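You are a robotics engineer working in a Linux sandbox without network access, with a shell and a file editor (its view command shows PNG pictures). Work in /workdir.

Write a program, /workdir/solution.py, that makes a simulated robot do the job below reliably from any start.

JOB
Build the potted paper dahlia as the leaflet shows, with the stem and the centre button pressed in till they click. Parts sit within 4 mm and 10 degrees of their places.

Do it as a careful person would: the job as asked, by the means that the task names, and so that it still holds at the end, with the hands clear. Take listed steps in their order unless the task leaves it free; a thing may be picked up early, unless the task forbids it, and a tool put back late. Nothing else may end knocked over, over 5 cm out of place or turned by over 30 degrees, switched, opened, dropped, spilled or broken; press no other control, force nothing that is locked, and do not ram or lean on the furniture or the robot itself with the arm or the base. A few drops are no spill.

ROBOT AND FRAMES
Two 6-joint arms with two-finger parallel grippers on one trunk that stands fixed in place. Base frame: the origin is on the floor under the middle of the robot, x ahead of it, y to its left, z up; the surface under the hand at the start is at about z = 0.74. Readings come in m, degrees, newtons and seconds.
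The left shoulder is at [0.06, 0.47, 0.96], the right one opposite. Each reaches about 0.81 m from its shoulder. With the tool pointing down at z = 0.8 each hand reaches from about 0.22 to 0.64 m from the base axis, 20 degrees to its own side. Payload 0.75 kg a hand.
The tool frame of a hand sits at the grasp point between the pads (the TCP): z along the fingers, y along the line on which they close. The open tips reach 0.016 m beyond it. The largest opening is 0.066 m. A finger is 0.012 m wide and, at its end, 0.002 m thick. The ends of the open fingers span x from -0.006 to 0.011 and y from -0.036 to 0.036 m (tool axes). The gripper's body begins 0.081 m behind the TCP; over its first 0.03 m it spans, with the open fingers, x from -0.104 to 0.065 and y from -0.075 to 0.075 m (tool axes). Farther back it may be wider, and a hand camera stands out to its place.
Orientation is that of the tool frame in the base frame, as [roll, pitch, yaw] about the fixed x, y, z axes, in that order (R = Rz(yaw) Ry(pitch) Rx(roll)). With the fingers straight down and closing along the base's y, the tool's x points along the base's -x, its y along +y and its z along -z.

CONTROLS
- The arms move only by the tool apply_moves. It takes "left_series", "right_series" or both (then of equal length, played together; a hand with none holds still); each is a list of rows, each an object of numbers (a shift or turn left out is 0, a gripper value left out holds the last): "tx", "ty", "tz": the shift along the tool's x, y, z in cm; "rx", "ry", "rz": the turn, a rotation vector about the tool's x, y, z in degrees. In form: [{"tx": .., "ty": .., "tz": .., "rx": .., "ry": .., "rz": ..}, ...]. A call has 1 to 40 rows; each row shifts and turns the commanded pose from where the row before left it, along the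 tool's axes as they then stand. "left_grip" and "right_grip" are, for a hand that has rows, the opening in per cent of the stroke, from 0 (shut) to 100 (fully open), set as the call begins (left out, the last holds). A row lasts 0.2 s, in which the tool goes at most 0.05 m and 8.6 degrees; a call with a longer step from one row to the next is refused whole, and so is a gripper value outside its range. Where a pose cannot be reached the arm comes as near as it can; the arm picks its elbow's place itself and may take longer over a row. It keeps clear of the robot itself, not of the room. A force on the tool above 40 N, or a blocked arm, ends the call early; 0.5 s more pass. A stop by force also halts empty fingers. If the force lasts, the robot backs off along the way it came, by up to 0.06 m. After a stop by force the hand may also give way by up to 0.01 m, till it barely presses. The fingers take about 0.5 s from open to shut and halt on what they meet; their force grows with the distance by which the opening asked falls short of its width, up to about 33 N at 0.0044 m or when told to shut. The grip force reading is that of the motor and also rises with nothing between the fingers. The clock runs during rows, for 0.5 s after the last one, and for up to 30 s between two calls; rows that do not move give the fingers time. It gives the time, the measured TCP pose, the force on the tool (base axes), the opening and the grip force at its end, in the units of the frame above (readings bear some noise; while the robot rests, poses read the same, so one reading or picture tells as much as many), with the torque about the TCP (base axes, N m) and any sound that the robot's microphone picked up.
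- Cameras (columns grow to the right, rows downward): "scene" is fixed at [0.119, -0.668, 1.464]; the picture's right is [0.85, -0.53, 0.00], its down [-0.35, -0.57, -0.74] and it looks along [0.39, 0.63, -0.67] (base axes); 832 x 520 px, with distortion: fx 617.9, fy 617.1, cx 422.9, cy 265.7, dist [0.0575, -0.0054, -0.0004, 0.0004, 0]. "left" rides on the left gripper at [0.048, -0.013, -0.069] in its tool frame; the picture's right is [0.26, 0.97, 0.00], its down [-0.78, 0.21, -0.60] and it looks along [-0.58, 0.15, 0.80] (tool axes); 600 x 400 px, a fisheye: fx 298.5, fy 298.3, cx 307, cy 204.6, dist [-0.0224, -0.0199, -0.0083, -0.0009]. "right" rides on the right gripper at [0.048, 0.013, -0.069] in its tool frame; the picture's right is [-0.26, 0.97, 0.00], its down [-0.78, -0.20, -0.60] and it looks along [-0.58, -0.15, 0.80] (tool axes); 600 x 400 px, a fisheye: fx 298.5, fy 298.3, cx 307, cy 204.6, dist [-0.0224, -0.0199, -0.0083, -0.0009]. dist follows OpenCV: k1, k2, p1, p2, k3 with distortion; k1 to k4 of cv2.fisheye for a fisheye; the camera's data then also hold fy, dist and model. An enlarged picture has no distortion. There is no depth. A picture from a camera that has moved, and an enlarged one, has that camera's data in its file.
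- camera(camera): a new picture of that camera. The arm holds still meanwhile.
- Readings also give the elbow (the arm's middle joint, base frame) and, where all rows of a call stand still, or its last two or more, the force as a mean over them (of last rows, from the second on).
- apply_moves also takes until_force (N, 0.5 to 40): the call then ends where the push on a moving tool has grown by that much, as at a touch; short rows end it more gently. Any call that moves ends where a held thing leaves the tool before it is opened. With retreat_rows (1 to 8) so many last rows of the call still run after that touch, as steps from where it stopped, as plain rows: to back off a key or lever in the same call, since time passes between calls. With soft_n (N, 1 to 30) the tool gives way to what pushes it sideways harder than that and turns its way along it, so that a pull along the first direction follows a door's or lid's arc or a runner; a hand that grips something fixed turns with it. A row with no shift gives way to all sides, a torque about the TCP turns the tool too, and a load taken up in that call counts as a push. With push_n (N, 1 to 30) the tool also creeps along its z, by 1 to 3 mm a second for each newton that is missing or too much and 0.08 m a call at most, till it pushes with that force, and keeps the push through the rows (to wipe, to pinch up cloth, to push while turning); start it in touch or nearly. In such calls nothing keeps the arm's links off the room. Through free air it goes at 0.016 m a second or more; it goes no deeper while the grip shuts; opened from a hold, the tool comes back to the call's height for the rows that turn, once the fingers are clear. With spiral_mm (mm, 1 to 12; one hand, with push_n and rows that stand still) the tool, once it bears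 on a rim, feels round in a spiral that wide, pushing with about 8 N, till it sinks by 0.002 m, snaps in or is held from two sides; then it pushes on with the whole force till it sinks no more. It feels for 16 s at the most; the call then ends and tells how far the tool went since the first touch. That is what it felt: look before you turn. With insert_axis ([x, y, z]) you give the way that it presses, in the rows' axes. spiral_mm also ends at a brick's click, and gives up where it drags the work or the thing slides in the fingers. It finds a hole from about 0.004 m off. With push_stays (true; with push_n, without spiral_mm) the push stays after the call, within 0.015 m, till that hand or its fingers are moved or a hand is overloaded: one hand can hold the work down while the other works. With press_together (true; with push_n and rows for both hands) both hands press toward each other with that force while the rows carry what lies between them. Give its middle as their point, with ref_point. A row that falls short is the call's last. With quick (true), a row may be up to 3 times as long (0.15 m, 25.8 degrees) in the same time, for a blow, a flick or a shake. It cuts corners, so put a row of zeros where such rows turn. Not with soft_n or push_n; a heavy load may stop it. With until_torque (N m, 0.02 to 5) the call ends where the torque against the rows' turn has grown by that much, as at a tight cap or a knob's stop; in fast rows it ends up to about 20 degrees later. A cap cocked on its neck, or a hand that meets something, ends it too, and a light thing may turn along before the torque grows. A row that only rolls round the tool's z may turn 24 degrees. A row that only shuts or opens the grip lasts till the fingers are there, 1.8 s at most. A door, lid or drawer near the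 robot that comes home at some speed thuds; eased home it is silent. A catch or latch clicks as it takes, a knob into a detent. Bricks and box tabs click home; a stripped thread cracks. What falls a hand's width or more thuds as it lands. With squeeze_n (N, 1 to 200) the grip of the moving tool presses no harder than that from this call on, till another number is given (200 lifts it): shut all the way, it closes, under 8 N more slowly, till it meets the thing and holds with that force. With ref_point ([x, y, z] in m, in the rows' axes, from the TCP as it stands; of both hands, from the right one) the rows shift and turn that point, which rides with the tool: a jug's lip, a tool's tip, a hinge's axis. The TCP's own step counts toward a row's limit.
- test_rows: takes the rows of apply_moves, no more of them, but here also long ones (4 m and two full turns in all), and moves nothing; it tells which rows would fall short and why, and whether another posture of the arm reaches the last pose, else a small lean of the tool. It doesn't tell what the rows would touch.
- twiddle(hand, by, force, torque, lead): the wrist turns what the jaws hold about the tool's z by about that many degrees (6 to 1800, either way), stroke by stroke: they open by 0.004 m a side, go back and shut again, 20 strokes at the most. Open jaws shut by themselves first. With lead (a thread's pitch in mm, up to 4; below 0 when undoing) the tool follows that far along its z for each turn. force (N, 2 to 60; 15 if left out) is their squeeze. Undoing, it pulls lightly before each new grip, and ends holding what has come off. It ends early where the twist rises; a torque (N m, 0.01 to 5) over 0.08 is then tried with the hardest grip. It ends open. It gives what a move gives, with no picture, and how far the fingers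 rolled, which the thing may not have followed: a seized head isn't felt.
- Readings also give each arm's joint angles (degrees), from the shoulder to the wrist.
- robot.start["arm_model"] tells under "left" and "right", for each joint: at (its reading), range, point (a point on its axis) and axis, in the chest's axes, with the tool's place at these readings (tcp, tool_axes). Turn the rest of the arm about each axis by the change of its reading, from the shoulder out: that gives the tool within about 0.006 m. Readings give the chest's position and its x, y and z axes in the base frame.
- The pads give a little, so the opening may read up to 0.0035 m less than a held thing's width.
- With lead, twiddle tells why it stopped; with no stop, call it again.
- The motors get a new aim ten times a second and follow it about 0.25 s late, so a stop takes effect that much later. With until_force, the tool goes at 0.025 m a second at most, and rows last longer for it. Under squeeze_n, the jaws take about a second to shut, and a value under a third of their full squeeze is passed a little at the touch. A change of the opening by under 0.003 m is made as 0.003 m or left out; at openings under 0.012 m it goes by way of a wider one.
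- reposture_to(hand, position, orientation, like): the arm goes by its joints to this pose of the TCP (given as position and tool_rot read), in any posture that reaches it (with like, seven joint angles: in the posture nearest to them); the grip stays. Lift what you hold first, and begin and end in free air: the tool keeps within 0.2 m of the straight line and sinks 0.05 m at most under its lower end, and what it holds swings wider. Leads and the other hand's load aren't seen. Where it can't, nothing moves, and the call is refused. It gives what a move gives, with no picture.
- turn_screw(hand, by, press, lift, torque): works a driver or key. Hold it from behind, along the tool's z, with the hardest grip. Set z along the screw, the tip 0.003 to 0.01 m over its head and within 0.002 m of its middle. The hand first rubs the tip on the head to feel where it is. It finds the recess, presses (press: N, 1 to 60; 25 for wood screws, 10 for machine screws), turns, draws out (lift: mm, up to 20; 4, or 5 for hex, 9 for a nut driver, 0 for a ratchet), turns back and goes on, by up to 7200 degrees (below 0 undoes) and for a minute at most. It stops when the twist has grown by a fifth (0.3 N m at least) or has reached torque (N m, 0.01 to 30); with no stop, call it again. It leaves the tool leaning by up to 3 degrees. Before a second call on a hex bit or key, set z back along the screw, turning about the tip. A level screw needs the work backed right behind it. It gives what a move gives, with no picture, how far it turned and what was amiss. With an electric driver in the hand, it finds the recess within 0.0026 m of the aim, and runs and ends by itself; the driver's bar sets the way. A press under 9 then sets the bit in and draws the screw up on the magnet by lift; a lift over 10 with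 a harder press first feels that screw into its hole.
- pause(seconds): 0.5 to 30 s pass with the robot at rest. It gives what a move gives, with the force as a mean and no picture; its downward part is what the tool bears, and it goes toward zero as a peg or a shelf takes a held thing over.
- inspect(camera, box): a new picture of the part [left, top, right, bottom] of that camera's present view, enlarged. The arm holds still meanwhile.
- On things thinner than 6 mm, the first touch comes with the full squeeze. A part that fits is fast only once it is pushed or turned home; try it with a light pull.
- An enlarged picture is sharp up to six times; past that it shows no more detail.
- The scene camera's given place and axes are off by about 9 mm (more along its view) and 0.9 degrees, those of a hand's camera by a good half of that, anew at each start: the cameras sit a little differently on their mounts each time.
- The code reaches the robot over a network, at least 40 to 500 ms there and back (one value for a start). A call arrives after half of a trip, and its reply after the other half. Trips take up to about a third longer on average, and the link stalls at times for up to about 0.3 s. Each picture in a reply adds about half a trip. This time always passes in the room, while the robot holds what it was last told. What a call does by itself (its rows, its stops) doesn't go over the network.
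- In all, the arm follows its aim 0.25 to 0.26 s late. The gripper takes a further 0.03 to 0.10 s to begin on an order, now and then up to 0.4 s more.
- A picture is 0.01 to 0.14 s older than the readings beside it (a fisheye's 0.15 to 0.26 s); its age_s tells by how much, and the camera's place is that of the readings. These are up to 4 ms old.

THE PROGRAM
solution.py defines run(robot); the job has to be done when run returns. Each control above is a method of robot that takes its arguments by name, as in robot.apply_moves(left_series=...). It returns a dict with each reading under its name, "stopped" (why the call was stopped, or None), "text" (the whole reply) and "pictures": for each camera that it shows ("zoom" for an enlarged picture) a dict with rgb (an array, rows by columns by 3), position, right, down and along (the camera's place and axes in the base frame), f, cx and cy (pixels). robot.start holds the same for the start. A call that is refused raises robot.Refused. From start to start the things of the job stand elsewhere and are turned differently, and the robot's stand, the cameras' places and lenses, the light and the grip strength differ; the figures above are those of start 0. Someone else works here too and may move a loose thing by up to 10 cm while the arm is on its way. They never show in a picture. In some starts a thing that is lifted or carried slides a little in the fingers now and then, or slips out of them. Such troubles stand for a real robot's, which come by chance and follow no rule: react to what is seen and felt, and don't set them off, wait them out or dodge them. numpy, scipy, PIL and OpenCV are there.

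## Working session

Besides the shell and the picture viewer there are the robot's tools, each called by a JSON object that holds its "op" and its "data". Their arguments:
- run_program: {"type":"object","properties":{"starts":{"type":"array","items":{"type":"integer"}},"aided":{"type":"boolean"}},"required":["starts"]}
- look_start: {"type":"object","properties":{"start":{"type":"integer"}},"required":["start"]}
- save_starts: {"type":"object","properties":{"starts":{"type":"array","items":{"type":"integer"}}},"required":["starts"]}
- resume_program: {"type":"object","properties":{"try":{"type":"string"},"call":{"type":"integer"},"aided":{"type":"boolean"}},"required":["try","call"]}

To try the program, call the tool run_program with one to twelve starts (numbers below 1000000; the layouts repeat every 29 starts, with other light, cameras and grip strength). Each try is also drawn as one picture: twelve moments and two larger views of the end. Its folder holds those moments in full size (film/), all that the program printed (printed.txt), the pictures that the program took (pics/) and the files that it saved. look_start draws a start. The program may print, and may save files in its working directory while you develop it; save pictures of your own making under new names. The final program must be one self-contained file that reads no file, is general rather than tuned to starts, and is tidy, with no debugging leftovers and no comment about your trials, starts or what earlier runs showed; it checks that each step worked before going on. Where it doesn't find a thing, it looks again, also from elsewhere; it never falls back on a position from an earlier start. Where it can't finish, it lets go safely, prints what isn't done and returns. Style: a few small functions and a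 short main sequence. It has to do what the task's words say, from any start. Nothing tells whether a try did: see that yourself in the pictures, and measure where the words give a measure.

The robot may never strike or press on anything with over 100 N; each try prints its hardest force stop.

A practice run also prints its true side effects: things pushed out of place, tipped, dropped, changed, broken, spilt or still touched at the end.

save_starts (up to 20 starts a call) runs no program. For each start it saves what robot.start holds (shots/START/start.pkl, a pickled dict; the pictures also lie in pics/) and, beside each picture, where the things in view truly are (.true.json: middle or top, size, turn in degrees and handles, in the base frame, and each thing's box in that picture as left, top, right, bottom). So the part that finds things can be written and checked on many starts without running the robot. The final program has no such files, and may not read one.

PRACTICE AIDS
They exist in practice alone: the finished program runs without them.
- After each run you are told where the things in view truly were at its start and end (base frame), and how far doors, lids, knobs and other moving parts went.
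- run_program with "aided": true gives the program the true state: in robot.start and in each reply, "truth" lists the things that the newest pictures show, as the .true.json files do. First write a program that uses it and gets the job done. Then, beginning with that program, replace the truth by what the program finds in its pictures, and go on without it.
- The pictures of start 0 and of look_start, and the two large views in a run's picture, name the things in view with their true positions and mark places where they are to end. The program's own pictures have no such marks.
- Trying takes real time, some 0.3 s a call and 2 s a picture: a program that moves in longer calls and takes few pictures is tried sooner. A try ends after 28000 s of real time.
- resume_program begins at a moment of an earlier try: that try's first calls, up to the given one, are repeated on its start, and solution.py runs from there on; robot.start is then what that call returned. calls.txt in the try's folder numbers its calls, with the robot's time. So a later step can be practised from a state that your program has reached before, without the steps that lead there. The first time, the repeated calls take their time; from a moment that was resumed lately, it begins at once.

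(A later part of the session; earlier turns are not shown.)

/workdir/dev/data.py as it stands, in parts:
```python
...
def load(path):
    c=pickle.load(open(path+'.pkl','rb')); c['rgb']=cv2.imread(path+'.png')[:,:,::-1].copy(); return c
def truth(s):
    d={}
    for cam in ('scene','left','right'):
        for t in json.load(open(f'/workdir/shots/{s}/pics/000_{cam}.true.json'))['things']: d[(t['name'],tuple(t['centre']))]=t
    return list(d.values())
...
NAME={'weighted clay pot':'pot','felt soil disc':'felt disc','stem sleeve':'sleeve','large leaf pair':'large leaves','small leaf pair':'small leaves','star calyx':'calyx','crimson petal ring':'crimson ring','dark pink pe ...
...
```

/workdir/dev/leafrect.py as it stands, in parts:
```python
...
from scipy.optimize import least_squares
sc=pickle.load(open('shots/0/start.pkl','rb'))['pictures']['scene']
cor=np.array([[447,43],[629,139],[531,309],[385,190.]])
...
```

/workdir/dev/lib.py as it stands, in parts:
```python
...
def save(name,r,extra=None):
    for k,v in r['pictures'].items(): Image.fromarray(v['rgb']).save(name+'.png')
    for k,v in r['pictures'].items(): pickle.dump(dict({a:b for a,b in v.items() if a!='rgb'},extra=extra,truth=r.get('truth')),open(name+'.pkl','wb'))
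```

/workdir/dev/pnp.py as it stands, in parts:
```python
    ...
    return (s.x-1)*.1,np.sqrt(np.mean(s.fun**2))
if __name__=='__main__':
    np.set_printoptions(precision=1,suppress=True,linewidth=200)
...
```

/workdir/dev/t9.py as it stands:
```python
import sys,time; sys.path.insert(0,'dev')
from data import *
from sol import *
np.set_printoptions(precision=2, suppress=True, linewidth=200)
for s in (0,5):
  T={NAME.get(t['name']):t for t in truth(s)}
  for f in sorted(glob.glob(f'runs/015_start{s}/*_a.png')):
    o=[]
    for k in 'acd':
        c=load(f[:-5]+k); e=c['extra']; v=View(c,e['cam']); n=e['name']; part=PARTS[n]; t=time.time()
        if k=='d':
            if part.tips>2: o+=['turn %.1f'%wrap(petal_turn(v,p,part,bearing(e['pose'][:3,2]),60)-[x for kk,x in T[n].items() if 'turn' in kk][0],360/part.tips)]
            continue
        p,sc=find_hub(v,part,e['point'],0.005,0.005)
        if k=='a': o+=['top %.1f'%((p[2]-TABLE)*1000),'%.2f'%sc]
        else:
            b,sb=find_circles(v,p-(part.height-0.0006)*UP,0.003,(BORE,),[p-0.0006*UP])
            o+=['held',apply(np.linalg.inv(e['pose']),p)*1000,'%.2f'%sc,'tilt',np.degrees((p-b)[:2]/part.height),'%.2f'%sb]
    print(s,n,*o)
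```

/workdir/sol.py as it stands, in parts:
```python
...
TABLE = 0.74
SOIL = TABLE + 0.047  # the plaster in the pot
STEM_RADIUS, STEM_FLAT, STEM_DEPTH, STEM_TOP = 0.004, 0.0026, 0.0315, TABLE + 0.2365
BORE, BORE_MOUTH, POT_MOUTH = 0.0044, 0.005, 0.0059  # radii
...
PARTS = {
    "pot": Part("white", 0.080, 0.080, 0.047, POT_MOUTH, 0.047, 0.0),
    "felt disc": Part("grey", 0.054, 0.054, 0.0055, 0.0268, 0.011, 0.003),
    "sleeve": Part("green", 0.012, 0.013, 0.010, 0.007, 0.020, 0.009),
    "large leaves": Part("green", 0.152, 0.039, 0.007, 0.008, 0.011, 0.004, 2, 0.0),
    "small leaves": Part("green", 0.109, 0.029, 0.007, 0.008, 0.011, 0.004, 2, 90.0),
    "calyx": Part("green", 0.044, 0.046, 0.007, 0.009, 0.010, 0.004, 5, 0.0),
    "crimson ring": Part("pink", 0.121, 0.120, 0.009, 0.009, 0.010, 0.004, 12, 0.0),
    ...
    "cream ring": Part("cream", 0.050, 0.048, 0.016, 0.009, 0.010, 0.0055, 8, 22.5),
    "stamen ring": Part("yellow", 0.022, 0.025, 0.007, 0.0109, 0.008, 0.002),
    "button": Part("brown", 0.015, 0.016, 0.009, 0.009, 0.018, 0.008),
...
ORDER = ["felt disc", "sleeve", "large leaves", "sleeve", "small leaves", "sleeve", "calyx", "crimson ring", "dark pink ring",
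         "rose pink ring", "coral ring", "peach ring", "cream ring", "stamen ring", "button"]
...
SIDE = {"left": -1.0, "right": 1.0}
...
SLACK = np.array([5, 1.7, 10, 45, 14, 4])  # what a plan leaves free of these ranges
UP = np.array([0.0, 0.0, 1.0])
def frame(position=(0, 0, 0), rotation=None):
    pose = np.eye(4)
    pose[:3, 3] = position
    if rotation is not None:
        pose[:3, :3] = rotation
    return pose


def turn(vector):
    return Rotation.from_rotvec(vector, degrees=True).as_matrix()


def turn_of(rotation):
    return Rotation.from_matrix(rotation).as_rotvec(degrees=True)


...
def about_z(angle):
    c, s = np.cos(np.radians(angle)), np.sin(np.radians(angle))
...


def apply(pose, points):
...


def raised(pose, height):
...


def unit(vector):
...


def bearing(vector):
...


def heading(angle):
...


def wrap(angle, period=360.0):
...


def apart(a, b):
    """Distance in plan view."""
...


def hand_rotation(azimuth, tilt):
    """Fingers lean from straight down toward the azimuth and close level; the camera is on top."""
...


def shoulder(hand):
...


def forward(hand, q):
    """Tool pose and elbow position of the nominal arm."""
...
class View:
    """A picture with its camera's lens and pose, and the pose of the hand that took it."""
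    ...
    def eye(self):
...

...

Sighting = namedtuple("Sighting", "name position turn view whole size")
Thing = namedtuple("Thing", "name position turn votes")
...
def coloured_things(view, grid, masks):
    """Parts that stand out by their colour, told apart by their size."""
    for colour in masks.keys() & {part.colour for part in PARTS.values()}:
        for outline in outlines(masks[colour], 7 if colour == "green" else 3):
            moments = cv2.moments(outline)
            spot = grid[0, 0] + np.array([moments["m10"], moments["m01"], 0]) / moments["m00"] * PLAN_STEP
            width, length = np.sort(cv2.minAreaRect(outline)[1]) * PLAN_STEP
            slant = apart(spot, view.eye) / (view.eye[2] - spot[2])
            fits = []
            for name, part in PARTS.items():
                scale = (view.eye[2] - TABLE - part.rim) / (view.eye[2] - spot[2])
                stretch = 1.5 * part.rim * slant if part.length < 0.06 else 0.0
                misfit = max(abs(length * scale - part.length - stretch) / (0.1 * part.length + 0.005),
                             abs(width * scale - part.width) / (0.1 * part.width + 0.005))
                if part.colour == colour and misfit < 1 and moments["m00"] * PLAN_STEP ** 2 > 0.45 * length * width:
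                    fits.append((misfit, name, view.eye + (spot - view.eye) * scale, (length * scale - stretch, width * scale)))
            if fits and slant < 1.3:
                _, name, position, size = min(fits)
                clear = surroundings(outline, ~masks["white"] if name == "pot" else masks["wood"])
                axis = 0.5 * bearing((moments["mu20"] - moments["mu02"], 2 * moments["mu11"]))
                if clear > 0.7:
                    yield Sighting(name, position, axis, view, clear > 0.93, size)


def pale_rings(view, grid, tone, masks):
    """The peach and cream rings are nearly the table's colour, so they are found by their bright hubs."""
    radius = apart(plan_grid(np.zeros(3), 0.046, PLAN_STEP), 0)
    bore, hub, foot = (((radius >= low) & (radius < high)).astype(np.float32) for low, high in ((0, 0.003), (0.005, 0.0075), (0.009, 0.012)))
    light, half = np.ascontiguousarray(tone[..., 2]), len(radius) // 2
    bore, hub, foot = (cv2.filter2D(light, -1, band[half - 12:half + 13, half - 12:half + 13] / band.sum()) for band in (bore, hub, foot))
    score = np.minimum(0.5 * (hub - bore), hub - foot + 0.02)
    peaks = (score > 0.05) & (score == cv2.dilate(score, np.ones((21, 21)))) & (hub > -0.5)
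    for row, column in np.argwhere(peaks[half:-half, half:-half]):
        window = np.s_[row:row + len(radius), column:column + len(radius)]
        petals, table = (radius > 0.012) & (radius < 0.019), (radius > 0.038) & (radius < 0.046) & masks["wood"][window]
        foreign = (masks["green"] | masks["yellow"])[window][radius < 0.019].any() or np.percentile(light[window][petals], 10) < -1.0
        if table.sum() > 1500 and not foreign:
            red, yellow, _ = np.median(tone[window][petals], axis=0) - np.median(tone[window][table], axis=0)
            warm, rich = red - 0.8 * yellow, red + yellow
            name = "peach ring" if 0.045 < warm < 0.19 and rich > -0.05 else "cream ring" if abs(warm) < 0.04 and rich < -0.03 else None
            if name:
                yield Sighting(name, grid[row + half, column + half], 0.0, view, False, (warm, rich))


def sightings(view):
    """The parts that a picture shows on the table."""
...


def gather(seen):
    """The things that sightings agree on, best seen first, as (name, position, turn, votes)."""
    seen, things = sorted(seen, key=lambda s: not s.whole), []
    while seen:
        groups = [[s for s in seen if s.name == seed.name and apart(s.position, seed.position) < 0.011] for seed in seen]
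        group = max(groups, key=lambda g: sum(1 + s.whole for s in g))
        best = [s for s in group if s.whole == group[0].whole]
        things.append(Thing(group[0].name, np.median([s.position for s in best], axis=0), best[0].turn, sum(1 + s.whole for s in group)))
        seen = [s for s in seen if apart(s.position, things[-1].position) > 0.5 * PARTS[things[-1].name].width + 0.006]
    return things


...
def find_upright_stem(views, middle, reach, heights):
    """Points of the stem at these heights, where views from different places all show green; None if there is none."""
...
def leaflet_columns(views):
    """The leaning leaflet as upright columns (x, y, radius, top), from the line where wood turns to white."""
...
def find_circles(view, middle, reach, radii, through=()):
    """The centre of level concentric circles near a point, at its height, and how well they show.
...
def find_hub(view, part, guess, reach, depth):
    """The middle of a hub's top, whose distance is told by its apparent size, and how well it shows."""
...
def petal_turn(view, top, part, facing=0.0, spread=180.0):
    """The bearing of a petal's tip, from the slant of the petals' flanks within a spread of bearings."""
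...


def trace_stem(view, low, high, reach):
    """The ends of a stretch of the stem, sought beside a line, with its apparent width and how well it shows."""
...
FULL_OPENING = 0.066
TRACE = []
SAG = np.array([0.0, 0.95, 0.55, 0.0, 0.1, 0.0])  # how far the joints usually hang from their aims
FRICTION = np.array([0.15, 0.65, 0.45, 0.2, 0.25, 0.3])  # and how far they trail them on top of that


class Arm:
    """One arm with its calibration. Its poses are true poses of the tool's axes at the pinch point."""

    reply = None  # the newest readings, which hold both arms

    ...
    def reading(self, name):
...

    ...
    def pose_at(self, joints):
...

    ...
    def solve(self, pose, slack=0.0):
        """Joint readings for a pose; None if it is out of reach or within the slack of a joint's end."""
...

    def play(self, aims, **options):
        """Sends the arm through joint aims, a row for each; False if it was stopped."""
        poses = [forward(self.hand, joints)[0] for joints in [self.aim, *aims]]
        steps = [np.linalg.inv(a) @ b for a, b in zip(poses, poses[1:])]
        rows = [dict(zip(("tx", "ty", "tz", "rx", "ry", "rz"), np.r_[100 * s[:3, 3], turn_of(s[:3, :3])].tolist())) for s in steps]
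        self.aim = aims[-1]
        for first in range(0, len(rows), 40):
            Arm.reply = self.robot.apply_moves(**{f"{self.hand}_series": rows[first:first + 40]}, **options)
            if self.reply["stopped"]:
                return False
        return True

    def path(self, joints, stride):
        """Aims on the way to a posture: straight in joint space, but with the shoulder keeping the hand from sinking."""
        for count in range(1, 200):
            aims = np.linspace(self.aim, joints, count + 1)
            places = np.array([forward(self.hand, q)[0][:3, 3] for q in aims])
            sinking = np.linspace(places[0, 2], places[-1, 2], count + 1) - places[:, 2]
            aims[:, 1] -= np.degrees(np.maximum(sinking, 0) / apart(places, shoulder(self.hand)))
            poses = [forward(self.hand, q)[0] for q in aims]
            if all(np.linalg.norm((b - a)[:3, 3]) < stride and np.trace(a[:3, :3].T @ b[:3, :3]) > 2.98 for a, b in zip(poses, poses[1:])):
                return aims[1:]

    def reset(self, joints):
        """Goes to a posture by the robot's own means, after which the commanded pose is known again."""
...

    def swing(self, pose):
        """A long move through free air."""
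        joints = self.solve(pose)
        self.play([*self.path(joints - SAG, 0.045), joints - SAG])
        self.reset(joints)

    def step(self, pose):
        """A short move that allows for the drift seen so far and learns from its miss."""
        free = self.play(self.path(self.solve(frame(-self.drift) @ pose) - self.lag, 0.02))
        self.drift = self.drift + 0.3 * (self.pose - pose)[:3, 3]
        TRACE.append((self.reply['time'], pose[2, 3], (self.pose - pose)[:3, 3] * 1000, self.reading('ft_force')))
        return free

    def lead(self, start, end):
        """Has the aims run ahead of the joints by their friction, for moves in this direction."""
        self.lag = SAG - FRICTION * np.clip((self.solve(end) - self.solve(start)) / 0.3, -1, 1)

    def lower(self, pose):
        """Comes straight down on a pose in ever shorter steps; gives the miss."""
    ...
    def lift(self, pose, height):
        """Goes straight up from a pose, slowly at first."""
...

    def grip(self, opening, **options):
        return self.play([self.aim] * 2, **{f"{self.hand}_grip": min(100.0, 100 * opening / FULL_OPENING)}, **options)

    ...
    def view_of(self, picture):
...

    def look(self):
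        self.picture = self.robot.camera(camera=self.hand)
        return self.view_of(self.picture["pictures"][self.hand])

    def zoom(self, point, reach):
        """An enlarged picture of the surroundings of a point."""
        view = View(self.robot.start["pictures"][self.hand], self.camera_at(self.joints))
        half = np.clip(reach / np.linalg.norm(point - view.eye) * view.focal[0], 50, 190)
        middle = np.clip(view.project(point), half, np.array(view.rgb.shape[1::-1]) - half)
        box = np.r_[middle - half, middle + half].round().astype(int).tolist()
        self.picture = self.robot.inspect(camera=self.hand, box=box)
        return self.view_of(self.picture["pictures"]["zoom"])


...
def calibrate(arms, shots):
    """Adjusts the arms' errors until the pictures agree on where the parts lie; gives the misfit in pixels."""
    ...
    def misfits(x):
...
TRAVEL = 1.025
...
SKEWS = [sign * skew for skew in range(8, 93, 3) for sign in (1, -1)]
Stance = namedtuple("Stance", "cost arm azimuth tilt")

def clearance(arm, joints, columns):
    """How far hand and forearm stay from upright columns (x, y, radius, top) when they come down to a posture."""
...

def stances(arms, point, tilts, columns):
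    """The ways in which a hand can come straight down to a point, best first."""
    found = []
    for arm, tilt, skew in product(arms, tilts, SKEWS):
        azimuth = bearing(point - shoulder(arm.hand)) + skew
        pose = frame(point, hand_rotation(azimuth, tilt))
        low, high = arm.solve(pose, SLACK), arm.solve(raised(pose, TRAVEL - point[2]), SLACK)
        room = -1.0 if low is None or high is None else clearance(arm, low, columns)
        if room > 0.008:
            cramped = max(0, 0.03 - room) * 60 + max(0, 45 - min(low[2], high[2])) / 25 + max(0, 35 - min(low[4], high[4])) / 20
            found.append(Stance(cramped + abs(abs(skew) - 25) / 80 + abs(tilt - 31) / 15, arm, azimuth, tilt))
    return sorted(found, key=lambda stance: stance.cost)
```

```bash
cd /workdir && python -c "
import sys; sys.path.insert(0,'dev')
from data import *
print(truth(0)[3])"; ls runs/015_start0 | grep -v '_[abcd]\.'; sed -i "s/\[x for kk,x in T\[n\].items() if 'turn' in kk\]\[0\]/[x for kk,x in T[n].items() if 'yaw' in kk][0]/" dev/t9.py; python dev/t9.py
```

```text
{'name': 'large leaf pair', 'centre': [0.528, 0.186, 0.746], 'size': [0.156, 0.04, 0.012], 'yaw': 98.0, 'tilt': 0, 'foot_top_z': [0.74, 0.752]}
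calls.txt
film
film.png
out.txt
pics
printed.txt
solution.py
0 sleeve top 19.2 2.40 held [  5.07   1.71 -10.86] 2.37 tilt [ 0.86 -0.57] 1.80
0 calyx top 11.0 2.18 held [ 4.93  0.92 -6.16] 2.10 tilt [-1.15 -0.57] 1.62 turn 0.4
0 sleeve top 19.5 2.32 held [ 5.94  0.67 -9.34] 2.29 tilt [ 1.43 -0.86] 1.77
0 stamen ring top 8.1 2.22 held [ 6.86  0.67 -7.54] 1.95 tilt [-1.43 -0.72] 1.47
0 sleeve top 19.4 2.33 held [  5.52   0.09 -11.35] 2.32 tilt [1.72 0.  ] 1.70
0 felt disc top 10.0 1.80 held [ 1.54 -0.63 -7.73] 2.02 tilt [1.56 1.56] 1.51
0 button top 18.0 2.72 held [  6.78  -0.01 -10.19] 2.77 tilt [ 8.59 -0.64] 0.10
0 coral ring top 9.9 2.35 held [ 4.17  0.93 -4.4 ] 1.94 tilt [ 1.72 -0.57] 1.46 turn -2.6
0 large leaves top 12.0 2.29 held [ 7.14  0.85 -7.61] 2.22 tilt [ 1.04 -0.52] 1.75
0 rose pink ring top 8.7 2.27 held [-0.23 -0.17 -5.77] 1.87 tilt [2.29 1.72] 1.38 turn 7.4
0 crimson ring top 9.3 2.31 held [ 5.04  0.44 -5.45] 2.08 tilt [ 1.15 -0.57] 1.41 turn -1.3
0 small leaves top 10.6 2.28 held [ 1.72  0.14 -8.53] 2.21 tilt [1.04 0.52] 1.59
0 cream ring top 9.6 2.37 held [ 0.72  1.59 -4.94] 1.76 tilt [0.57 0.  ] 1.42 turn -13.1
0 peach ring top 9.1 2.28 held [-0.08 -0.14 -4.8 ] 1.78 tilt [2.29 0.57] 1.27 turn 6.3
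0 dark pink ring top 9.0 2.27 held [-0.86 -0.07 -7.57] 2.00 tilt [ 1.72 -0.57] 1.45 turn -5.8
5 sleeve top 20.2 2.24 held [  5.41   0.63 -13.18] 2.35 tilt [0.86 0.57] 1.85
5 sleeve top 20.4 2.29 held [  6.62  -0.13 -10.76] 2.26 tilt [ 1.72 -0.86] 1.89
5 stamen ring top 9.8 2.13 held [ 5.65 -0.14 -8.38] 1.88 tilt [0. 0.] 1.46
5 felt disc top 10.1 1.72 held [ 3.69  0.23 -8.34] 1.77 tilt [1.04 2.08] 1.46
5 sleeve top 20.6 2.28 held [  4.35   0.8  -12.46] 2.32 tilt [0.57 0.57] 1.82
5 button top 18.7 2.53 held [ 5.33 -0.45 -9.98] 2.50 tilt [2.23 9.55] 0.16
5 calyx top 12.1 2.16 held [ 4.9   0.57 -6.49] 2.06 tilt [-1.15 -0.57] 1.64 turn 0.9
5 rose pink ring top 9.8 2.38 held [ 2.71 -0.03 -3.72] 1.90 tilt [1.72 2.86] 1.28 turn 2.0
5 small leaves top 12.0 2.34 held [ 5.21  0.11 -9.6 ] 2.22 tilt [1.04 1.04] 1.69
5 cream ring top 9.7 2.29 held [ 1.29  0.13 -4.45] 1.69 tilt [1.72 0.57] 1.23 turn 7.6
5 large leaves top 12.0 2.34 held [ 8.53  1.44 -7.13] 2.22 tilt [ 0.   -1.56] 1.63
5 dark pink ring top 10.6 2.25 held [ 1.48  0.14 -5.03] 1.93 tilt [2.86 1.15] 1.31 turn 3.4
5 crimson ring top 9.7 2.33 held [ 3.84 -0.1  -5.72] 2.03 tilt [ 1.15 -0.57] 1.43 turn -0.2
5 coral ring top 10.0 2.40 held [ 4.29  1.75 -3.61] 1.86 tilt [0.   0.57] 1.50 turn 3.9
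5 peach ring top 10.2 2.25 held [-2.07 -0.07 -6.21] 1.75 tilt [ 0.57 -1.15] 1.35 turn -10.0
```

```bash
cd /workdir && python - <<'E'
import re
s=open('src/05_kit.py').read()
s=s.replace("0.008, 0.011, 0.004, 2","0.008, 0.012, 0.005, 2").replace('0.007, 0.009, 0.010, 0.004, 5','0.007, 0.009, 0.012, 0.005, 5').replace("0.0109, 0.008, 0.002","0.0109, 0.009, 0.0025").replace("0.0268, 0.011, 0.003","0.0268, 0.0105, 0.003")
open('src/05_kit.py','w').write(s)
s=open('src/30_find.py').read()
s=s.replace('"name position turn view whole size"','"name position turn view whole"')
s=s.replace("view.eye + (spot - view.eye) * scale, (length * scale - stretch, width * scale)))","view.eye + (spot - view.eye) * scale))").replace("_, name, position, size = min(fits)","_, name, position = min(fits)")
s=s.replace("clear > 0.93, size)","clear > 0.93)").replace("view, False, (warm, rich))","view, False)")
s=s.replace('''        things.append(Thing(group[0].name, np.median([s.position for s in best], axis=0), best[0].turn, sum(1 + s.whole for s in group)))
        seen = [s for s in seen if apart(s.position, things[-1].position) > 0.5 * PARTS[things[-1].name].width + 0.006]
''','''        part, top = PARTS[group[0].name], np.r_[np.median([s.position[:2] for s in best], axis=0), TABLE + PARTS[group[0].name].height]
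        turns = np.array([petal_turn(s.view, np.r_[s.position[:2], top[2]], part) if part.tips > 2 else s.turn for s in best])
        mean_turn = np.degrees(np.angle(np.exp(1j * np.radians(part.tips * turns)).sum())) / max(part.tips, 1)
        things.append(Thing(group[0].name, top, mean_turn, sum(1 + s.whole for s in group)))
        seen = [s for s in seen if apart(s.position, top) > 0.5 * part.width + 0.006]
''').replace('"""The things that sightings agree on, best seen first, as (name, position, turn, votes)."""','"""The things that sightings agree on, best seen first; their positions are the middles of their tops."""')
open('src/30_find.py','w').write(s)
s=open('src/50_calibrate.py').read()
s=re.sub(r"    calibrate.debug.*\n","    dbg('calibration', np.median(np.linalg.norm(misfits(x), axis=1)))\n",s)
open('src/50_calibrate.py','w').write(s)
s=open('src/40_arm.py').read()
s=s.replace("TRACE = []\n","").replace("        TRACE.append((self.reply['time'], pose[2, 3], (self.pose - pose)[:3, 3] * 1000, self.reading('ft_force')))\n","        dbg_step(self, pose)\n")
s=s.replace("# and how far they trail them on top of that\n",'''# and how far they trail them on top of that
SOFTNESS = np.degrees(1 / np.array([100, 350, 305, 53, 90, 50]))  # degrees that they give for a newton metre


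class Mishap(Exception):
    """A step did not work out."""
''')
a=s.index('    def play('); b=s.index('    def path(')
s=s[:a]+'''    def play(self, aims, **options):
        """Sends the arm through joint aims, a row for each."""
        poses = [forward(self.hand, joints)[0] for joints in [self.aim, *aims]]
        steps = [np.linalg.inv(a) @ b for a, b in zip(poses, poses[1:])]
        rows = [dict(zip(("tx", "ty", "tz", "rx", "ry", "rz"), np.r_[100 * s[:3, 3], turn_of(s[:3, :3])].tolist())) for s in steps]
        self.aim = aims[-1]
        for first in range(0, len(rows), 40):
            Arm.reply = self.robot.apply_moves(**{f"{self.hand}_series": rows[first:first + 40]}, **options)
            dbg_reply(self)
            if self.reply["stopped"]:
                self.reset(self.joints)
                raise Mishap(f"the {self.hand} arm was stopped")

'''+s[b:]
s=s.replace('''        joints = self.solve(pose)
        self.play([*self.path''','''        joints = self.reach(pose)
        self.play([*self.path''')
s=s.replace('''    def play(''','''    def reach(self, pose):
        joints = self.solve(pose)
        if joints is None:
            raise Mishap(f"the {self.hand} arm does not reach there")
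        return joints

    def play(''')
s=s.replace('''        free = self.play(self.path(self.solve(frame(-self.drift) @ pose) - self.lag, 0.02))
''','''        joints = self.reach(frame(-self.drift) @ pose)
        levers = np.array([(self.pose_at(joints + nudge) - self.pose_at(joints))[2, 3] for nudge in 0.01 * np.eye(6)]) / np.radians(0.01)
        self.play(self.path(joints - self.lag - push * levers * SOFTNESS, 0.02))
''').replace("def step(self, pose):","def step(self, pose, push=0.0):").replace('"""A short move that allows for the drift seen so far and learns from its miss."""','"""A short move, with a downward push in newtons, that allows for the drift seen so far and learns from its miss."""').replace("        return free\n","")
s=s.replace("(self.solve(end) - self.solve(start))","(self.reach(end) - self.reach(start))")
s=s.replace('''    def grip(self, opening, **options):
        return self.play(''','''    def press(self, travel):
        """Pushes straight down, harder and harder, until something snaps or the hand has sunk that far."""
        start, snapped = self.pose, False
        for push in np.arange(1.5, 29, 1.5):
            self.step(raised(start, (self.pose - start)[2, 3]), push)
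            snapped = "snap" in str(self.reply.get("heard"))
            if snapped or (start - self.pose)[2, 3] > travel:
                break
        self.drift[2] = 0.0
        self.step(raised(start, (self.pose - start)[2, 3]))
        return snapped

    def grip(self, opening, **options):
        self.play(''')
s=s.replace('''        self.picture = self.robot.camera(camera=self.hand)
        return self.view_of(self.picture["pictures"][self.hand])''','''        return self.view_of(self.robot.camera(camera=self.hand)["pictures"][self.hand])''')
s=s.replace('''        self.picture = self.robot.inspect(camera=self.hand, box=box)
        return self.view_of(self.picture["pictures"]["zoom"])''','''        return self.view_of(self.robot.inspect(camera=self.hand, box=box)["pictures"]["zoom"])''')
open('src/40_arm.py','w').write(s)
s=open('src/60_plan.py').read()
a=s.index('def stances(')
s=s[:a].replace('"cost arm azimuth tilt"','"strain arm azimuth tilt"')+'''def at_travel(pose):
    return raised(pose, TRAVEL - pose[2, 3])


def strain(arm, pose, columns):
    """How awkward it is to come straight down to a pose; infinite if the arm can't or has no room."""
    low, high = arm.solve(pose, SLACK), arm.solve(at_travel(pose), SLACK)
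    room = -1.0 if low is None or high is None or abs(low - high).max() > 100 else clearance(arm, low, columns)
    if room < 0.008:
        return np.inf
    return max(0, 0.025 - room) * 60 + max(0, 45 - min(low[2], high[2])) / 25 + max(0, 35 - min(low[4], high[4])) / 20


def stances(arms, point, tilts, columns):
    """The ways in which a hand can come straight down to a point, best first."""
    found = []
    for arm, tilt, skew in product(arms, tilts, SKEWS):
        azimuth = bearing(point - shoulder(arm.hand)) + skew
        awkward = strain(arm, frame(point, hand_rotation(azimuth, tilt)), columns) + abs(abs(skew) - 28) / 80 + abs(tilt - 30) / 15
        if awkward < np.inf:
            found.append(Stance(awkward, arm, azimuth, tilt))
    return sorted(found, key=lambda stance: stance.strain)


def posed(stance, point):
    return frame(point, hand_rotation(stance.azimuth, stance.tilt))


def skew_side(stance, point):
    """The wrist has to roll nearly a full turn to get from one side to the other."""
    return wrap(stance.azimuth - bearing(point - shoulder(stance.arm.hand))) > 0


def pinch_point(thing):
    return thing.position + (PARTS[thing.name].pinch - PARTS[thing.name].height) * UP


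def period(part):
    """Turns by this much look alike, since the leaves, which count as the zero, are alike after half a turn."""
    return 360 / np.lcm(part.tips, 2)


def footprint(thing):
    """A part as upright columns."""
    part = PARTS[thing.name]
    spots = np.linspace(-0.5, 0.5, 7) * (part.length - part.width) if part.tips == 2 else [0.0]
    return np.array([[*(thing.position + spot * heading(thing.turn))[:2], part.width / 2 + 0.003, thing.position[2] + max(0, part.rim - part.height)]
                     for spot in spots])
'''
open('src/60_plan.py','w').write(s)
E
cat > src/70_bench.py <<'E'


# ---------------------------------------------------------------- what is where, and which way to take it

# x, y (to the hand's own side), z, skew and tilt of the poses from which the table is surveyed
LOOKOUTS = [(0.30, 0.14, 1.03, -20, 26), (0.38, 0.30, 1.06, -55, 42), (0.55, 0.28, 1.03, -25, 32), (0.45, 0.08, 1.04, -45, 40),
            (0.32, 0.12, 1.03, 60, 24), (0.36, 0.02, 1.06, 25, 44), (0.53, 0.12, 1.03, 50, 30), (0.48, 0.28, 1.03, 20, 40),
            (0.28, 0.28, 1.03, 35, 35)]
THREADING_TILTS, OTHER_TILTS = (30, 35, 25, 40, 21), (44, 14, 6)
GUIDED = 0.074  # how far a hand can go down the stem before its camera comes near the top


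def perch(arm, x, y, z, skew, tilt):
    point = np.array([x, -SIDE[arm.hand] * y, z])
    return frame(point, hand_rotation(bearing(point - shoulder(arm.hand)) - SIDE[arm.hand] * skew, tilt))


def resting(arm):
    return perch(arm, 0.25, 0.42, 1.05, -25 if arm.aim[5] > 0 else 25, 20)


class Bench:
    """The robot's arms and all that is known of the table."""

    def __init__(self, robot):
        self.arms = [Arm(robot, hand) for hand in SIDE]
        self.loose, self.built, self.views = [], [], []
        self.pot = self.holder = self.leaflet = self.turn = None
        self.planted = False
        for arm in self.arms:
            arm.reset(arm.solve(resting(arm)))

    def rest(self, arm):
        if apart(arm.pose[:3, 3], resting(arm)[:3, 3]) > 0.03:
            if arm.pose[2, 3] < TRAVEL - 0.012:
                arm.lift(arm.pose, TRAVEL - arm.pose[2, 3])
            arm.swing(resting(arm))

    def go_above(self, arm, pose):
        self.rest(self.other(arm))
        arm.swing(at_travel(pose))

    def other(self, arm):
        return self.arms[arm is self.arms[0]]

    def survey(self):
        """Looks at the table from all sides and finds everything anew; the first time it also calibrates the arms."""
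        shots = []
        for arm in self.arms:
            for lookout in LOOKOUTS:
                arm.swing(perch(arm, *lookout))
                shots.append((arm, arm.robot.camera(camera=arm.hand)["pictures"][arm.hand]))
            self.rest(arm)
        if not self.views:
            calibrate(self.arms, shots)
        self.views = [arm.view_of(picture) for arm, picture in shots]
        dbg_views('survey', self.views)
        things = [thing for thing in gather([s for view in self.views for s in sightings(view)]) if thing.votes > 2]
        wanted = ORDER[len(self.built):]
        self.loose = [thing for name in set(wanted) for thing in [t for t in things if t.name == name][:wanted.count(name)]]
        if self.leaflet is None:
            self.leaflet = leaflet_columns(self.views)
        if self.planted:
            stem = find_upright_stem(self.views, self.pot, 0.16, [max(self.stack, STEM_TOP - 0.06) + 0.004, STEM_TOP - 0.004])
            self.pot = self.pot if stem is None else np.r_[stem[1, :2], SOIL]
        else:
            self.pot = next((thing.position for thing in things if thing.name == "pot"), None)
            stem = find_upright_stem(self.views, np.array([0.5, 0.05]), 0.4, TABLE + np.array([0.07, 0.12, 0.17, 0.21]))
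            self.holder = None if stem is None else np.r_[stem[1, :2], TABLE]
        dbg('survey', self.pot, self.holder, *[f'\n   {t.name} {t.position * 1000} {t.turn:.0f} {t.votes}' for t in things])
        if stem is None or self.pot is None:
            raise Mishap("the stem or the pot is not to be seen")

    @property
    def stack(self):
        return SOIL + sum(PARTS[name].height for name in self.built)

    def fixtures(self):
        stem = [] if self.planted else [[*self.holder[:2], 0.008, TABLE + 0.23]]
        return np.vstack([self.leaflet, [*self.holder[:2], 0.04, TABLE + 0.037], *stem])

    def flower(self, layers):
        """The pot and the stem with so many layers, as upright columns."""
        columns, top = [[*self.pot[:2], 0.046, TABLE + 0.05], [*self.pot[:2], 0.008, STEM_TOP]], SOIL
        for name in ORDER[:layers]:
            top += PARTS[name].height
            columns.extend(footprint(Thing(name, np.r_[self.pot[:2], top], self.turn + PARTS[name].turn, 0)))
        return np.array(columns)

    def ways_to(self, thing, tilts, layers=None):
        """Stances to take a loose part or to put it down, with so many layers on the stem or with the stem still in its holder."""
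        standing = self.flower(0)[:1] if layers is None else self.flower(layers)
        outline = footprint(thing)
        if np.any(apart(outline[:, None], standing[2:]) < outline[:, 2:3] + standing[2:, 2] + 0.003):
            return []
        others = [footprint(t) for t in self.loose if t.name != thing.name or apart(t.position, thing.position) > 0.01]
        fixtures = self.fixtures() if layers is None else self.fixtures()[:len(self.leaflet) + 1]
        return stances(self.arms, pinch_point(thing), tilts, np.vstack([fixtures, standing, *others]))

    def release_point(self, layer):
        """Where the fingertips let go of a layer."""
        seat = SOIL + sum(PARTS[name].height for name in ORDER[:layer])
        return np.r_[self.pot[:2], max(seat + PARTS[ORDER[layer]].pinch + 0.003, STEM_TOP - GUIDED)]

    def route(self, thing, layer):
        """The best pair of stances to take a part and to thread it as that layer, turned as the leaflet shows; None if there is none."""
        part, point = PARTS[thing.name], self.release_point(layer)
        puts = stances(self.arms, point, THREADING_TILTS, self.leaflet)
        routes = []
        for take in self.ways_to(thing, THREADING_TILTS, layer):
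            for put in puts:
                off = wrap(thing.turn + put.azimuth - take.azimuth - self.turn - part.turn, period(part)) if part.tips else 0.0
                if put.arm is take.arm and put.tilt == take.tilt and abs(off) < 1.6:
                    roll = skew_side(take, thing.position) != skew_side(put, point)
                    routes.append((take.strain + put.strain + 1.5 * roll, take, put))
        return min(routes, key=lambda route: route[0], default=None)

    def next_part(self):
        """The loose part that goes on next, with its route."""
        layer = len(self.built)
        choices = [(thing, self.route(thing, layer)) for thing in self.loose if thing.name == ORDER[layer]]
        if not choices:
            raise Mishap(f"the {ORDER[layer]} is not to be seen")
        return min(choices, key=lambda choice: choice[1][0] if choice[1] else np.inf)

    def choose_turn(self):
        """Turns the flower so that both pairs of leaves are easy to put on, and else as the leaflet does."""
        scores = {}
        for self.turn in range(0, 180, 15):
            routes = [self.route(thing, ORDER.index(thing.name)) for thing in self.loose if PARTS[thing.name].tips == 2]
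            scores[self.turn] = sum(route[0] if route else 10.0 for route in routes) + abs(self.turn - 90) / 200
        self.turn = min(scores, key=scores.get)
E
cat > src/80_steps.py <<'E'


# ---------------------------------------------------------------- the steps

STEM_GRIP = frame((-0.004, 0, 0.008))  # from the stem's axis to the fingertips
STEM_TILT, STEM_GRIP_HEIGHT = 64, 0.092  # the height is above the stem's foot


def holds(arm, width):
    return abs(arm.reading("finger_gap") - width + 0.0012) < 0.0035


def take_stem(bench):
    """Draws the stem from its holder; gives the stance in which to plant it."""
    point, goal = bench.holder + (0.008 + STEM_GRIP_HEIGHT) * UP, bench.pot + (STEM_GRIP_HEIGHT - STEM_DEPTH) * UP
    low = np.vstack([bench.fixtures()[:-1], bench.flower(0)[:1], *map(footprint, bench.loose)])
    ways = [[s for s in stances(bench.arms[:1], p, [STEM_TILT], low) if not skew_side(s, p)] for p in (point, goal)]
    if not all(ways):
        raise Mishap("the hand has no room at the stem or at the pot")
    take, put = ways[0][0], ways[1][0]
    arm = take.arm
    bench.go_above(arm, posed(take, point) @ STEM_GRIP)
    arm.grip(FULL_OPENING)
    arm.lower(posed(take, point + 0.03 * UP) @ STEM_GRIP)
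    view = arm.look()
    ends, width, shows = trace_stem(view, point - 0.04 * UP, point + 0.04 * UP, 0.012)
    dbg_view('stem', view, ends=ends, width=width, shows=shows)
    if shows < 0.6:
        raise Mishap("the stem is not in its place")
    ends = view.eye + (ends - view.eye) * 1.95 * STEM_RADIUS / width
    grasp = posed(take, ends[0] + (ends[1] - ends[0]) * (point - ends[0])[2] / (ends[1] - ends[0])[2]) @ STEM_GRIP
    arm.lower(grasp)
    arm.grip(0.0, squeeze_n=200)
    if not holds(arm, 2 * STEM_RADIUS):
        raise Mishap("the fingers missed the stem")
    arm.lift(grasp, 0.1)
    return put


def sight_stem(bench, arm, azimuth):
    """The other hand looks at the hole from one side: which way is sideways, and how far the stem is off and leans that way."""
    watcher = bench.other(arm)
    pose = frame(bench.pot - 0.1 * heading(azimuth) + 0.1 * UP, hand_rotation(azimuth, 48))
    if watcher.pose[2, 3] > TRAVEL - 0.02:
        watcher.swing(at_travel(pose))
    watcher.swing(pose)
    view = watcher.zoom(bench.pot + 0.02 * UP, 0.045)
    hole, round_ = find_circles(view, bench.pot, 0.014, (POT_MOUTH,))
    ends, _, shows = trace_stem(view, hole + 0.03 * UP, hole + 0.062 * UP, 0.014)
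    dbg_view('hole', view, hole=hole, round=round_, ends=ends, shows=shows)
    if round_ < 0.7 or shows < 0.6:
        raise Mishap("the stem is not above the pot's hole")
    sideways = unit(np.cross(UP, hole - view.eye))
    low, high = (ends - hole) @ sideways
    return sideways[:2], sideways @ arm.pose[:3, 3] - (low - (high - low) / 4), (high - low) / 0.032


def plant_stem(bench):
    put = take_stem(bench)
    arm = put.arm
    pose = posed(put, bench.pot + STEM_GRIP_HEIGHT * UP) @ STEM_GRIP
    arm.swing(raised(pose, 0.06))
    arm.lower(raised(pose, 0.024))
    sides = [sight_stem(bench, arm, bearing(bench.pot - shoulder(bench.other(arm).hand)) + skew) for skew in (12, 66)]
    sideways, places, leans = map(np.array, zip(*sides))
    pose[:2, 3] = np.linalg.solve(sideways, places)
    foot = np.r_[(pose @ np.linalg.inv(STEM_GRIP))[:2, 3], SOIL]
    pose = frame(foot, turn(np.degrees(np.cross(np.r_[np.linalg.solve(sideways, leans), 0], UP)))) @ frame(-foot) @ pose
    bench.rest(bench.other(arm))
    arm.lower(raised(pose, 0.002))
    if arm.lower(raised(pose, -0.007))[2] > 0.004:
        raise Mishap("the stem does not enter the hole")
    arm.lower(raised(pose, 0.003 - STEM_DEPTH))
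    clicked = arm.press(0.012)
    dbg('planted', clicked, (arm.pose - pose)[:3, 3] * 1000)
    bench.planted, bench.pot = True, foot
    arm.grip(FULL_OPENING)
    bench.rest(arm)


def find_stem_top(bench, stance):
    """Looks at the stem from above with an empty hand, in the posture in which that hand is going to work there."""
    top = np.r_[bench.pot[:2], STEM_TOP]
    bench.go_above(stance.arm, posed(stance, top))
    stance.arm.grip(0.04)
    view = stance.arm.zoom(top, 0.03)
    found, shows = find_circles(view, top, 0.012, (STEM_FLAT, STEM_RADIUS))
    dbg_view('top', view, guess=top, found=found, shows=shows)
    if shows < 0.5:
        raise Mishap("the stem's top is not in its place")
    bench.pot = np.r_[found[:2], SOIL]


def measure_hold(view, part, hold):
    """The pose of a held part's top in the hand, brought up to date by a picture."""
    guess = view.hand @ hold
    top, shows = find_hub(view, part, guess[:3, 3], 0.005, 0.004)
    foot, through = find_circles(view, top - (part.height - 0.0006) * UP, 0.003, (BORE,), [top - 0.0006 * UP])
    dbg_view('hold', view, top=top, shows=shows, foot=foot, through=through, moved=(top - guess[:3, 3]) * 1000)
    if shows < 1.0:
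        raise Mishap("a part is not held as it should be")
    lean = np.cross(guess[:3, 2], unit(top - foot)) if through > 1.0 else np.zeros(3)
    return np.linalg.inv(view.hand) @ frame(top, turn(np.degrees(lean)) @ guess[:3, :3])


def take(bench, thing, stance):
    """Takes a loose part by its hub; gives the pose of its top in the hand, with x toward a tip."""
    arm, part = stance.arm, PARTS[thing.name]
    bench.go_above(arm, posed(stance, pinch_point(thing)))
    arm.grip(2 * part.hub + 0.007)
    arm.lower(posed(stance, pinch_point(thing) + 0.026 * UP))
    view = arm.zoom(thing.position, part.hub + 0.015)
    top, shows = find_hub(view, part, thing.position, 0.008, 0.004)
    dbg_view('hover', view, name=thing.name, top=top, shows=shows, off=(top - thing.position) * 1000)
    if shows < 1.3:
        raise Mishap(f"the {thing.name} is not in its place")
    grasp = posed(stance, pinch_point(thing._replace(position=top)))
    arm.lower(grasp)
    arm.grip(0.0, squeeze_n=10)
    hold = np.linalg.inv(arm.pose) @ frame(top, about_z(thing.turn))
    dbg('gripped', arm.reading('finger_gap'), (arm.pose - grasp)[:3, 3] * 1000)
    if not holds(arm, 2 * part.hub):
        raise Mishap(f"the fingers missed the {thing.name}")
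    arm.lift(grasp, 0.04)
    hold = measure_hold(arm.zoom((arm.pose @ hold)[:3, 3], part.hub + 0.008), part, hold)
    if part.tips > 2:
        view = arm.zoom((arm.pose @ hold)[:3, 3], 0.65 * part.length)
        held = view.hand @ hold
        hold = hold @ frame(rotation=about_z(wrap(petal_turn(view, held[:3, 3], part, stance.azimuth, 60) - bearing(held[:3, 0]), 360 / part.tips)))
        dbg_view('petals', view, turn=bearing((view.hand @ hold)[:3, 0]), before=thing.turn)
    arm.lift(grasp, TRAVEL - grasp[2, 3])
    return hold


def threading_turn(bench, arm, part, hold, stance):
    """The turn for a held part that is right for the flower and nearest to the planned stance."""
    planned = bearing((posed(stance, bench.pot) @ hold)[:3, 0])
    turns = bench.turn + part.turn + np.arange(0, 360, period(part)) if part.tips else [planned]
    top = bench.release_point(len(bench.built)) + (part.height - part.pinch) * UP
    scores = {right + off: strain(arm, frame(top, about_z(right + off)) @ np.linalg.inv(hold), bench.leaflet) + abs(wrap(right - planned)) / 60 + abs(off) / 3
              for right in turns for off in (0, -2, 2, -4, 4)}
    dbg('turn', planned, min(scores, key=scores.get), min(scores.values()))
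    if min(scores.values()) == np.inf:
        raise Mishap("the part lies turned too far in the fingers")
    return min(scores, key=scores.get)


def thread(bench):
    """Puts the next layer on the stem."""
    thing, route = bench.next_part()
    if route is None:
        raise Mishap(f"there is no way to the {thing.name}")
    _, taking, putting = route
    arm, part = taking.arm, PARTS[thing.name]
    dbg('=== thread', thing.name, arm.hand, taking[2:], putting[2:], route[0])
    find_stem_top(bench, putting)
    hold = take(bench, thing, taking)
    rotation = about_z(threading_turn(bench, arm, part, hold, putting))
    top = np.r_[bench.pot[:2], STEM_TOP]

    def at(gap):
        return frame(top + (gap + part.height) * UP, rotation) @ np.linalg.inv(hold)

    bench.go_above(arm, at(0.0))
    for gap in (0.009, 0.003, -0.004):
        miss = arm.lower(at(gap))
        view = arm.zoom((arm.pose @ hold)[:3, 3], part.hub + 0.008)
        hold = measure_hold(view, part, hold)
        ends = apply(view.hand @ hold, [(0, 0, -0.0006), (0, 0, 0.0006 - part.height)])
        found, shows = find_circles(view, top, 0.004, (STEM_FLAT,), ends if gap > 0 else ends[:1])
        dbg_view('bore', view, gap=gap, ends=ends, top=top, found=found, shows=shows, miss=miss * 1000, off=(found - ends[1]) * 1000, d=(found - top) * 1000)
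    if thing.name == "button":
        arm.grip(0.0, squeeze_n=200)
        arm.lower(at(bench.stack + 0.003 - STEM_TOP))
        dbg('button', arm.press(0.008), (arm.pose @ hold)[:3, 3] * 1000)
    else:
        arm.lower(at(bench.release_point(len(bench.built))[2] - part.pinch - STEM_TOP))
    pose = arm.pose
    dbg('release', bearing((arm.pose @ hold)[:3, 0]), bench.turn + part.turn, (arm.pose @ hold)[:3, 3] * 1000)
    arm.grip(2 * part.hub + 0.004)
    bench.built.append(thing.name)
    bench.loose = [t for t in bench.loose if t is not thing]
    arm.lift(pose, TRAVEL - pose[2, 3])
E
cat > dev/dbg.py <<'E'


import pickle, os, time
from PIL import Image
np.set_printoptions(precision=2, suppress=True, linewidth=200)
COUNT = [0]
def dbg(*o):
    with open('out.txt', 'a') as f: print('%.0f' % Arm.reply['time'], *[('%.4g' % x if isinstance(x, (float, np.floating)) else x) for x in o], file=f)
def dbg_step(arm, pose):
    with open('steps.txt', 'a') as f: print('%.1f' % arm.reply['time'], arm.hand[0], '%.1f' % (pose[2, 3] * 1000), (arm.pose - pose)[:3, 3] * 1000, arm.reading('ft_force'), arm.reading('finger_gap'), file=f)
def dbg_reply(arm):
    if arm.reply['stopped'] or arm.reply.get('heard'): dbg('REPLY', arm.reply['stopped'], arm.reply.get('heard'))
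def dbg_view(label, view, quiet=False, **extra):
    COUNT[0] += 1; name = '%03d_%s' % (COUNT[0], label); os.makedirs('v', exist_ok=True)
    Image.fromarray(view.rgb).save('v/' + name + '.png', compress_level=1)
    pickle.dump(({k: v for k, v in view.__dict__.items() if k != 'rgb'}, extra), open('v/' + name + '.pkl', 'wb'))
    if not quiet: dbg(name, *[x for k, v in extra.items() if k not in ('ends', 'top', 'foot', 'guess', 'hole', 'found') for x in (k, v)])
def dbg_views(label, views):
    for v in views: dbg_view(label, v, True)
def dbg_state(bench, label):
    d = {k: v for k, v in bench.__dict__.items() if k not in ('arms', 'views')}; d['loose'] = [tuple(t) for t in d['loose']]
    arms = [{k: v for k, v in a.__dict__.items() if k != 'robot'} for a in bench.arms]
    pickle.dump((d, arms, Arm.reply['time']), open('state_%s.pkl' % label, 'wb'))
E
cat >> dev/data.py <<'E'
def loadv(path):
    import sol
    path=path[:-4] if path.endswith(('.png','.pkl')) else path
    d,e=pickle.load(open(path+'.pkl','rb')); v=sol.View.__new__(sol.View); v.__dict__.update(d); v.rgb=cv2.imread(path+'.png')[:,:,::-1].copy(); return v,e
E
cat > dev/e18.py <<'E'
def run(robot):
    bench = Bench(robot)
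    bench.survey()
    bench.choose_turn(); dbg('turn', bench.turn)
    for t in bench.loose:
        r = bench.route(t, ORDER.index(t.name)); dbg(t.name, r and (r[0], r[1].arm.hand, r[1][2:], r[2][2:]))
    dbg_state(bench, 'surveyed')
    try:
        plant_stem(bench); dbg_state(bench, 'planted')
        while len(bench.built) < len(ORDER):
            thread(bench); dbg_state(bench, str(len(bench.built)))
    except Mishap as e: dbg('MISHAP', e)
    for a in bench.arms: bench.rest(a)
E
dev/build.sh dev/dbg.py dev/e18.py; cat src/*.py > sol.py; cat >> sol.py <<'E'
def dbg(*a,**k): pass
dbg_step=dbg_reply=dbg_view=dbg_views=dbg_state=dbg
E
cat > dev/mksol.sh <<'E'
#!/bin/bash
cd /workdir; cat src/*.py > sol.py; printf '\ndef dbg(*a,**k): pass\ndbg_step=dbg_reply=dbg_view=dbg_views=dbg_state=dbg\n' >> sol.py
E
chmod +x dev/mksol.sh; cat > dev/t13.py <<'E'
import sys,time; sys.path.insert(0,'dev')
from data import *
from sol import *
import sol
def bench_of(s):
    class R: start=pickle.load(open('shots/0/start.pkl','rb'))
    b=Bench.__new__(Bench); b.arms=[Arm(R,h) for h in SIDE]; b.built=[]; b.planted=False; b.loose=[]; b.turn=90
    for t in truth(s):
        n=NAME.get(t['name']); c=np.array(t['centre'])
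        if n=='pot': b.pot=np.r_[c[:2],SOIL]
        elif n=='stem': b.holder=np.r_[c[:2],TABLE]
        elif n: b.loose.append(Thing(n,np.r_[c[:2],TABLE+PARTS[n].height],t['yaw'],9))
    a=bearing(b.holder); m=b.holder+0.08*heading(a*0)
    b.leaflet=np.array([[*(m+(back+0.012)*heading(0.)+al*heading(90.))[:2],0.014,TABLE+1.73*(back+0.012)] for back in np.arange(0,.15,.02) for al in np.arange(-.24,.25,.02)])
    return b
if __name__=='__main__':
  for s in map(int,sys.argv[1:]):
    b=bench_of(s); t=time.time(); b.choose_turn(); o=[]; t1=time.time()-t
    for th in b.loose:
        r=b.route(th,ORDER.index(th.name) if th.name!='sleeve' else 5)
        if not r: o.append(f'NO {th.name} d={apart(th.position,b.pot):.2f} takes {len(b.ways_to(th,THREADING_TILTS,ORDER.index(th.name)))}/{len(b.ways_to(th,THREADING_TILTS+OTHER_TILTS))}')
        elif r[0]>2.2: o.append(f'{th.name} {r[0]:.1f}')
    print(s,len(b.loose),'turn',b.turn,'%.0fs %.0fs'%(t1,time.time()-t),o,flush=True)
E
(python dev/t13.py 0 1 2 3 4 5 6 7 8 9 > /tmp/a.txt &  python dev/t13.py 10 11 12 13 14 15 16 17 18 19 > /tmp/b.txt; wait); cat /tmp/a.txt /tmp/b.txt
```

```text
0 14 turn 90 12s 19s ['NO sleeve d=0.12 takes 66/83', 'stamen ring 2.9']
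1 14 turn 60 8s 12s []
2 14 turn 15 7s 12s ['NO small leaves d=0.24 takes 264/403', 'NO dark pink ring d=0.28 takes 88/101', 'NO rose pink ring d=0.31 takes 169/310', 'NO peach ring d=0.15 takes 16/30', 'NO cream ring d=0.11 takes 0/0', 'NO stamen ring d=0.14 takes 159/169']
3 14 turn 30 11s 16s ['NO stamen ring d=0.10 takes 0/0']
4 14 turn 45 9s 14s ['NO stamen ring d=0.15 takes 0/3']
5 14 turn 75 10s 16s ['peach ring 2.2', 'NO stamen ring d=0.09 takes 0/68']
6 14 turn 75 9s 14s []
7 14 turn 30 9s 14s ['NO sleeve d=0.08 takes 33/82', 'NO dark pink ring d=0.32 takes 64/84', 'peach ring 3.3', 'NO stamen ring d=0.09 takes 0/176']
8 14 turn 60 10s 16s ['sleeve 3.4', 'sleeve 2.6']
9 14 turn 135 9s 13s ['NO sleeve d=0.10 takes 11/11', 'NO sleeve d=0.12 takes 0/0']
10 14 turn 105 6s 10s ['small leaves 3.2', 'dark pink ring 2.4', 'rose pink ring 2.5', 'peach ring 2.3', 'NO cream ring d=0.10 takes 0/0', 'stamen ring 2.3']
11 14 turn 150 9s 15s ['NO small leaves d=0.26 takes 248/396', 'NO dark pink ring d=0.31 takes 252/379', 'NO rose pink ring d=0.41 takes 99/192', 'NO peach ring d=0.14 takes 14/31']
12 14 turn 60 9s 15s []
13 14 turn 150 8s 12s ['NO sleeve d=0.10 takes 0/0', 'small leaves 2.8', 'dark pink ring 2.4', 'rose pink ring 2.4', 'peach ring 3.3', 'NO stamen ring d=0.15 takes 0/0']
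14 14 turn 30 8s 12s ['sleeve 2.8', 'cream ring 2.5']
15 14 turn 75 8s 13s ['NO small leaves d=0.23 takes 264/420', 'NO dark pink ring d=0.28 takes 58/70', 'NO rose pink ring d=0.33 takes 172/314', 'NO cream ring d=0.10 takes 0/284', 'NO stamen ring d=0.13 takes 35/74']
16 14 turn 105 7s 13s ['NO small leaves d=0.23 takes 0/0', 'NO calyx d=0.12 takes 0/17', 'NO dark pink ring d=0.28 takes 242/362', 'NO peach ring d=0.14 takes 16/43', 'NO stamen ring d=0.13 takes 23/61']
17 14 turn 30 7s 12s ['NO peach ring d=0.12 takes 0/3']
18 14 turn 60 8s 12s ['peach ring 2.9']
19 14 turn 60 10s 18s ['peach ring 2.3', 'NO stamen ring d=0.09 takes 0/109']
```

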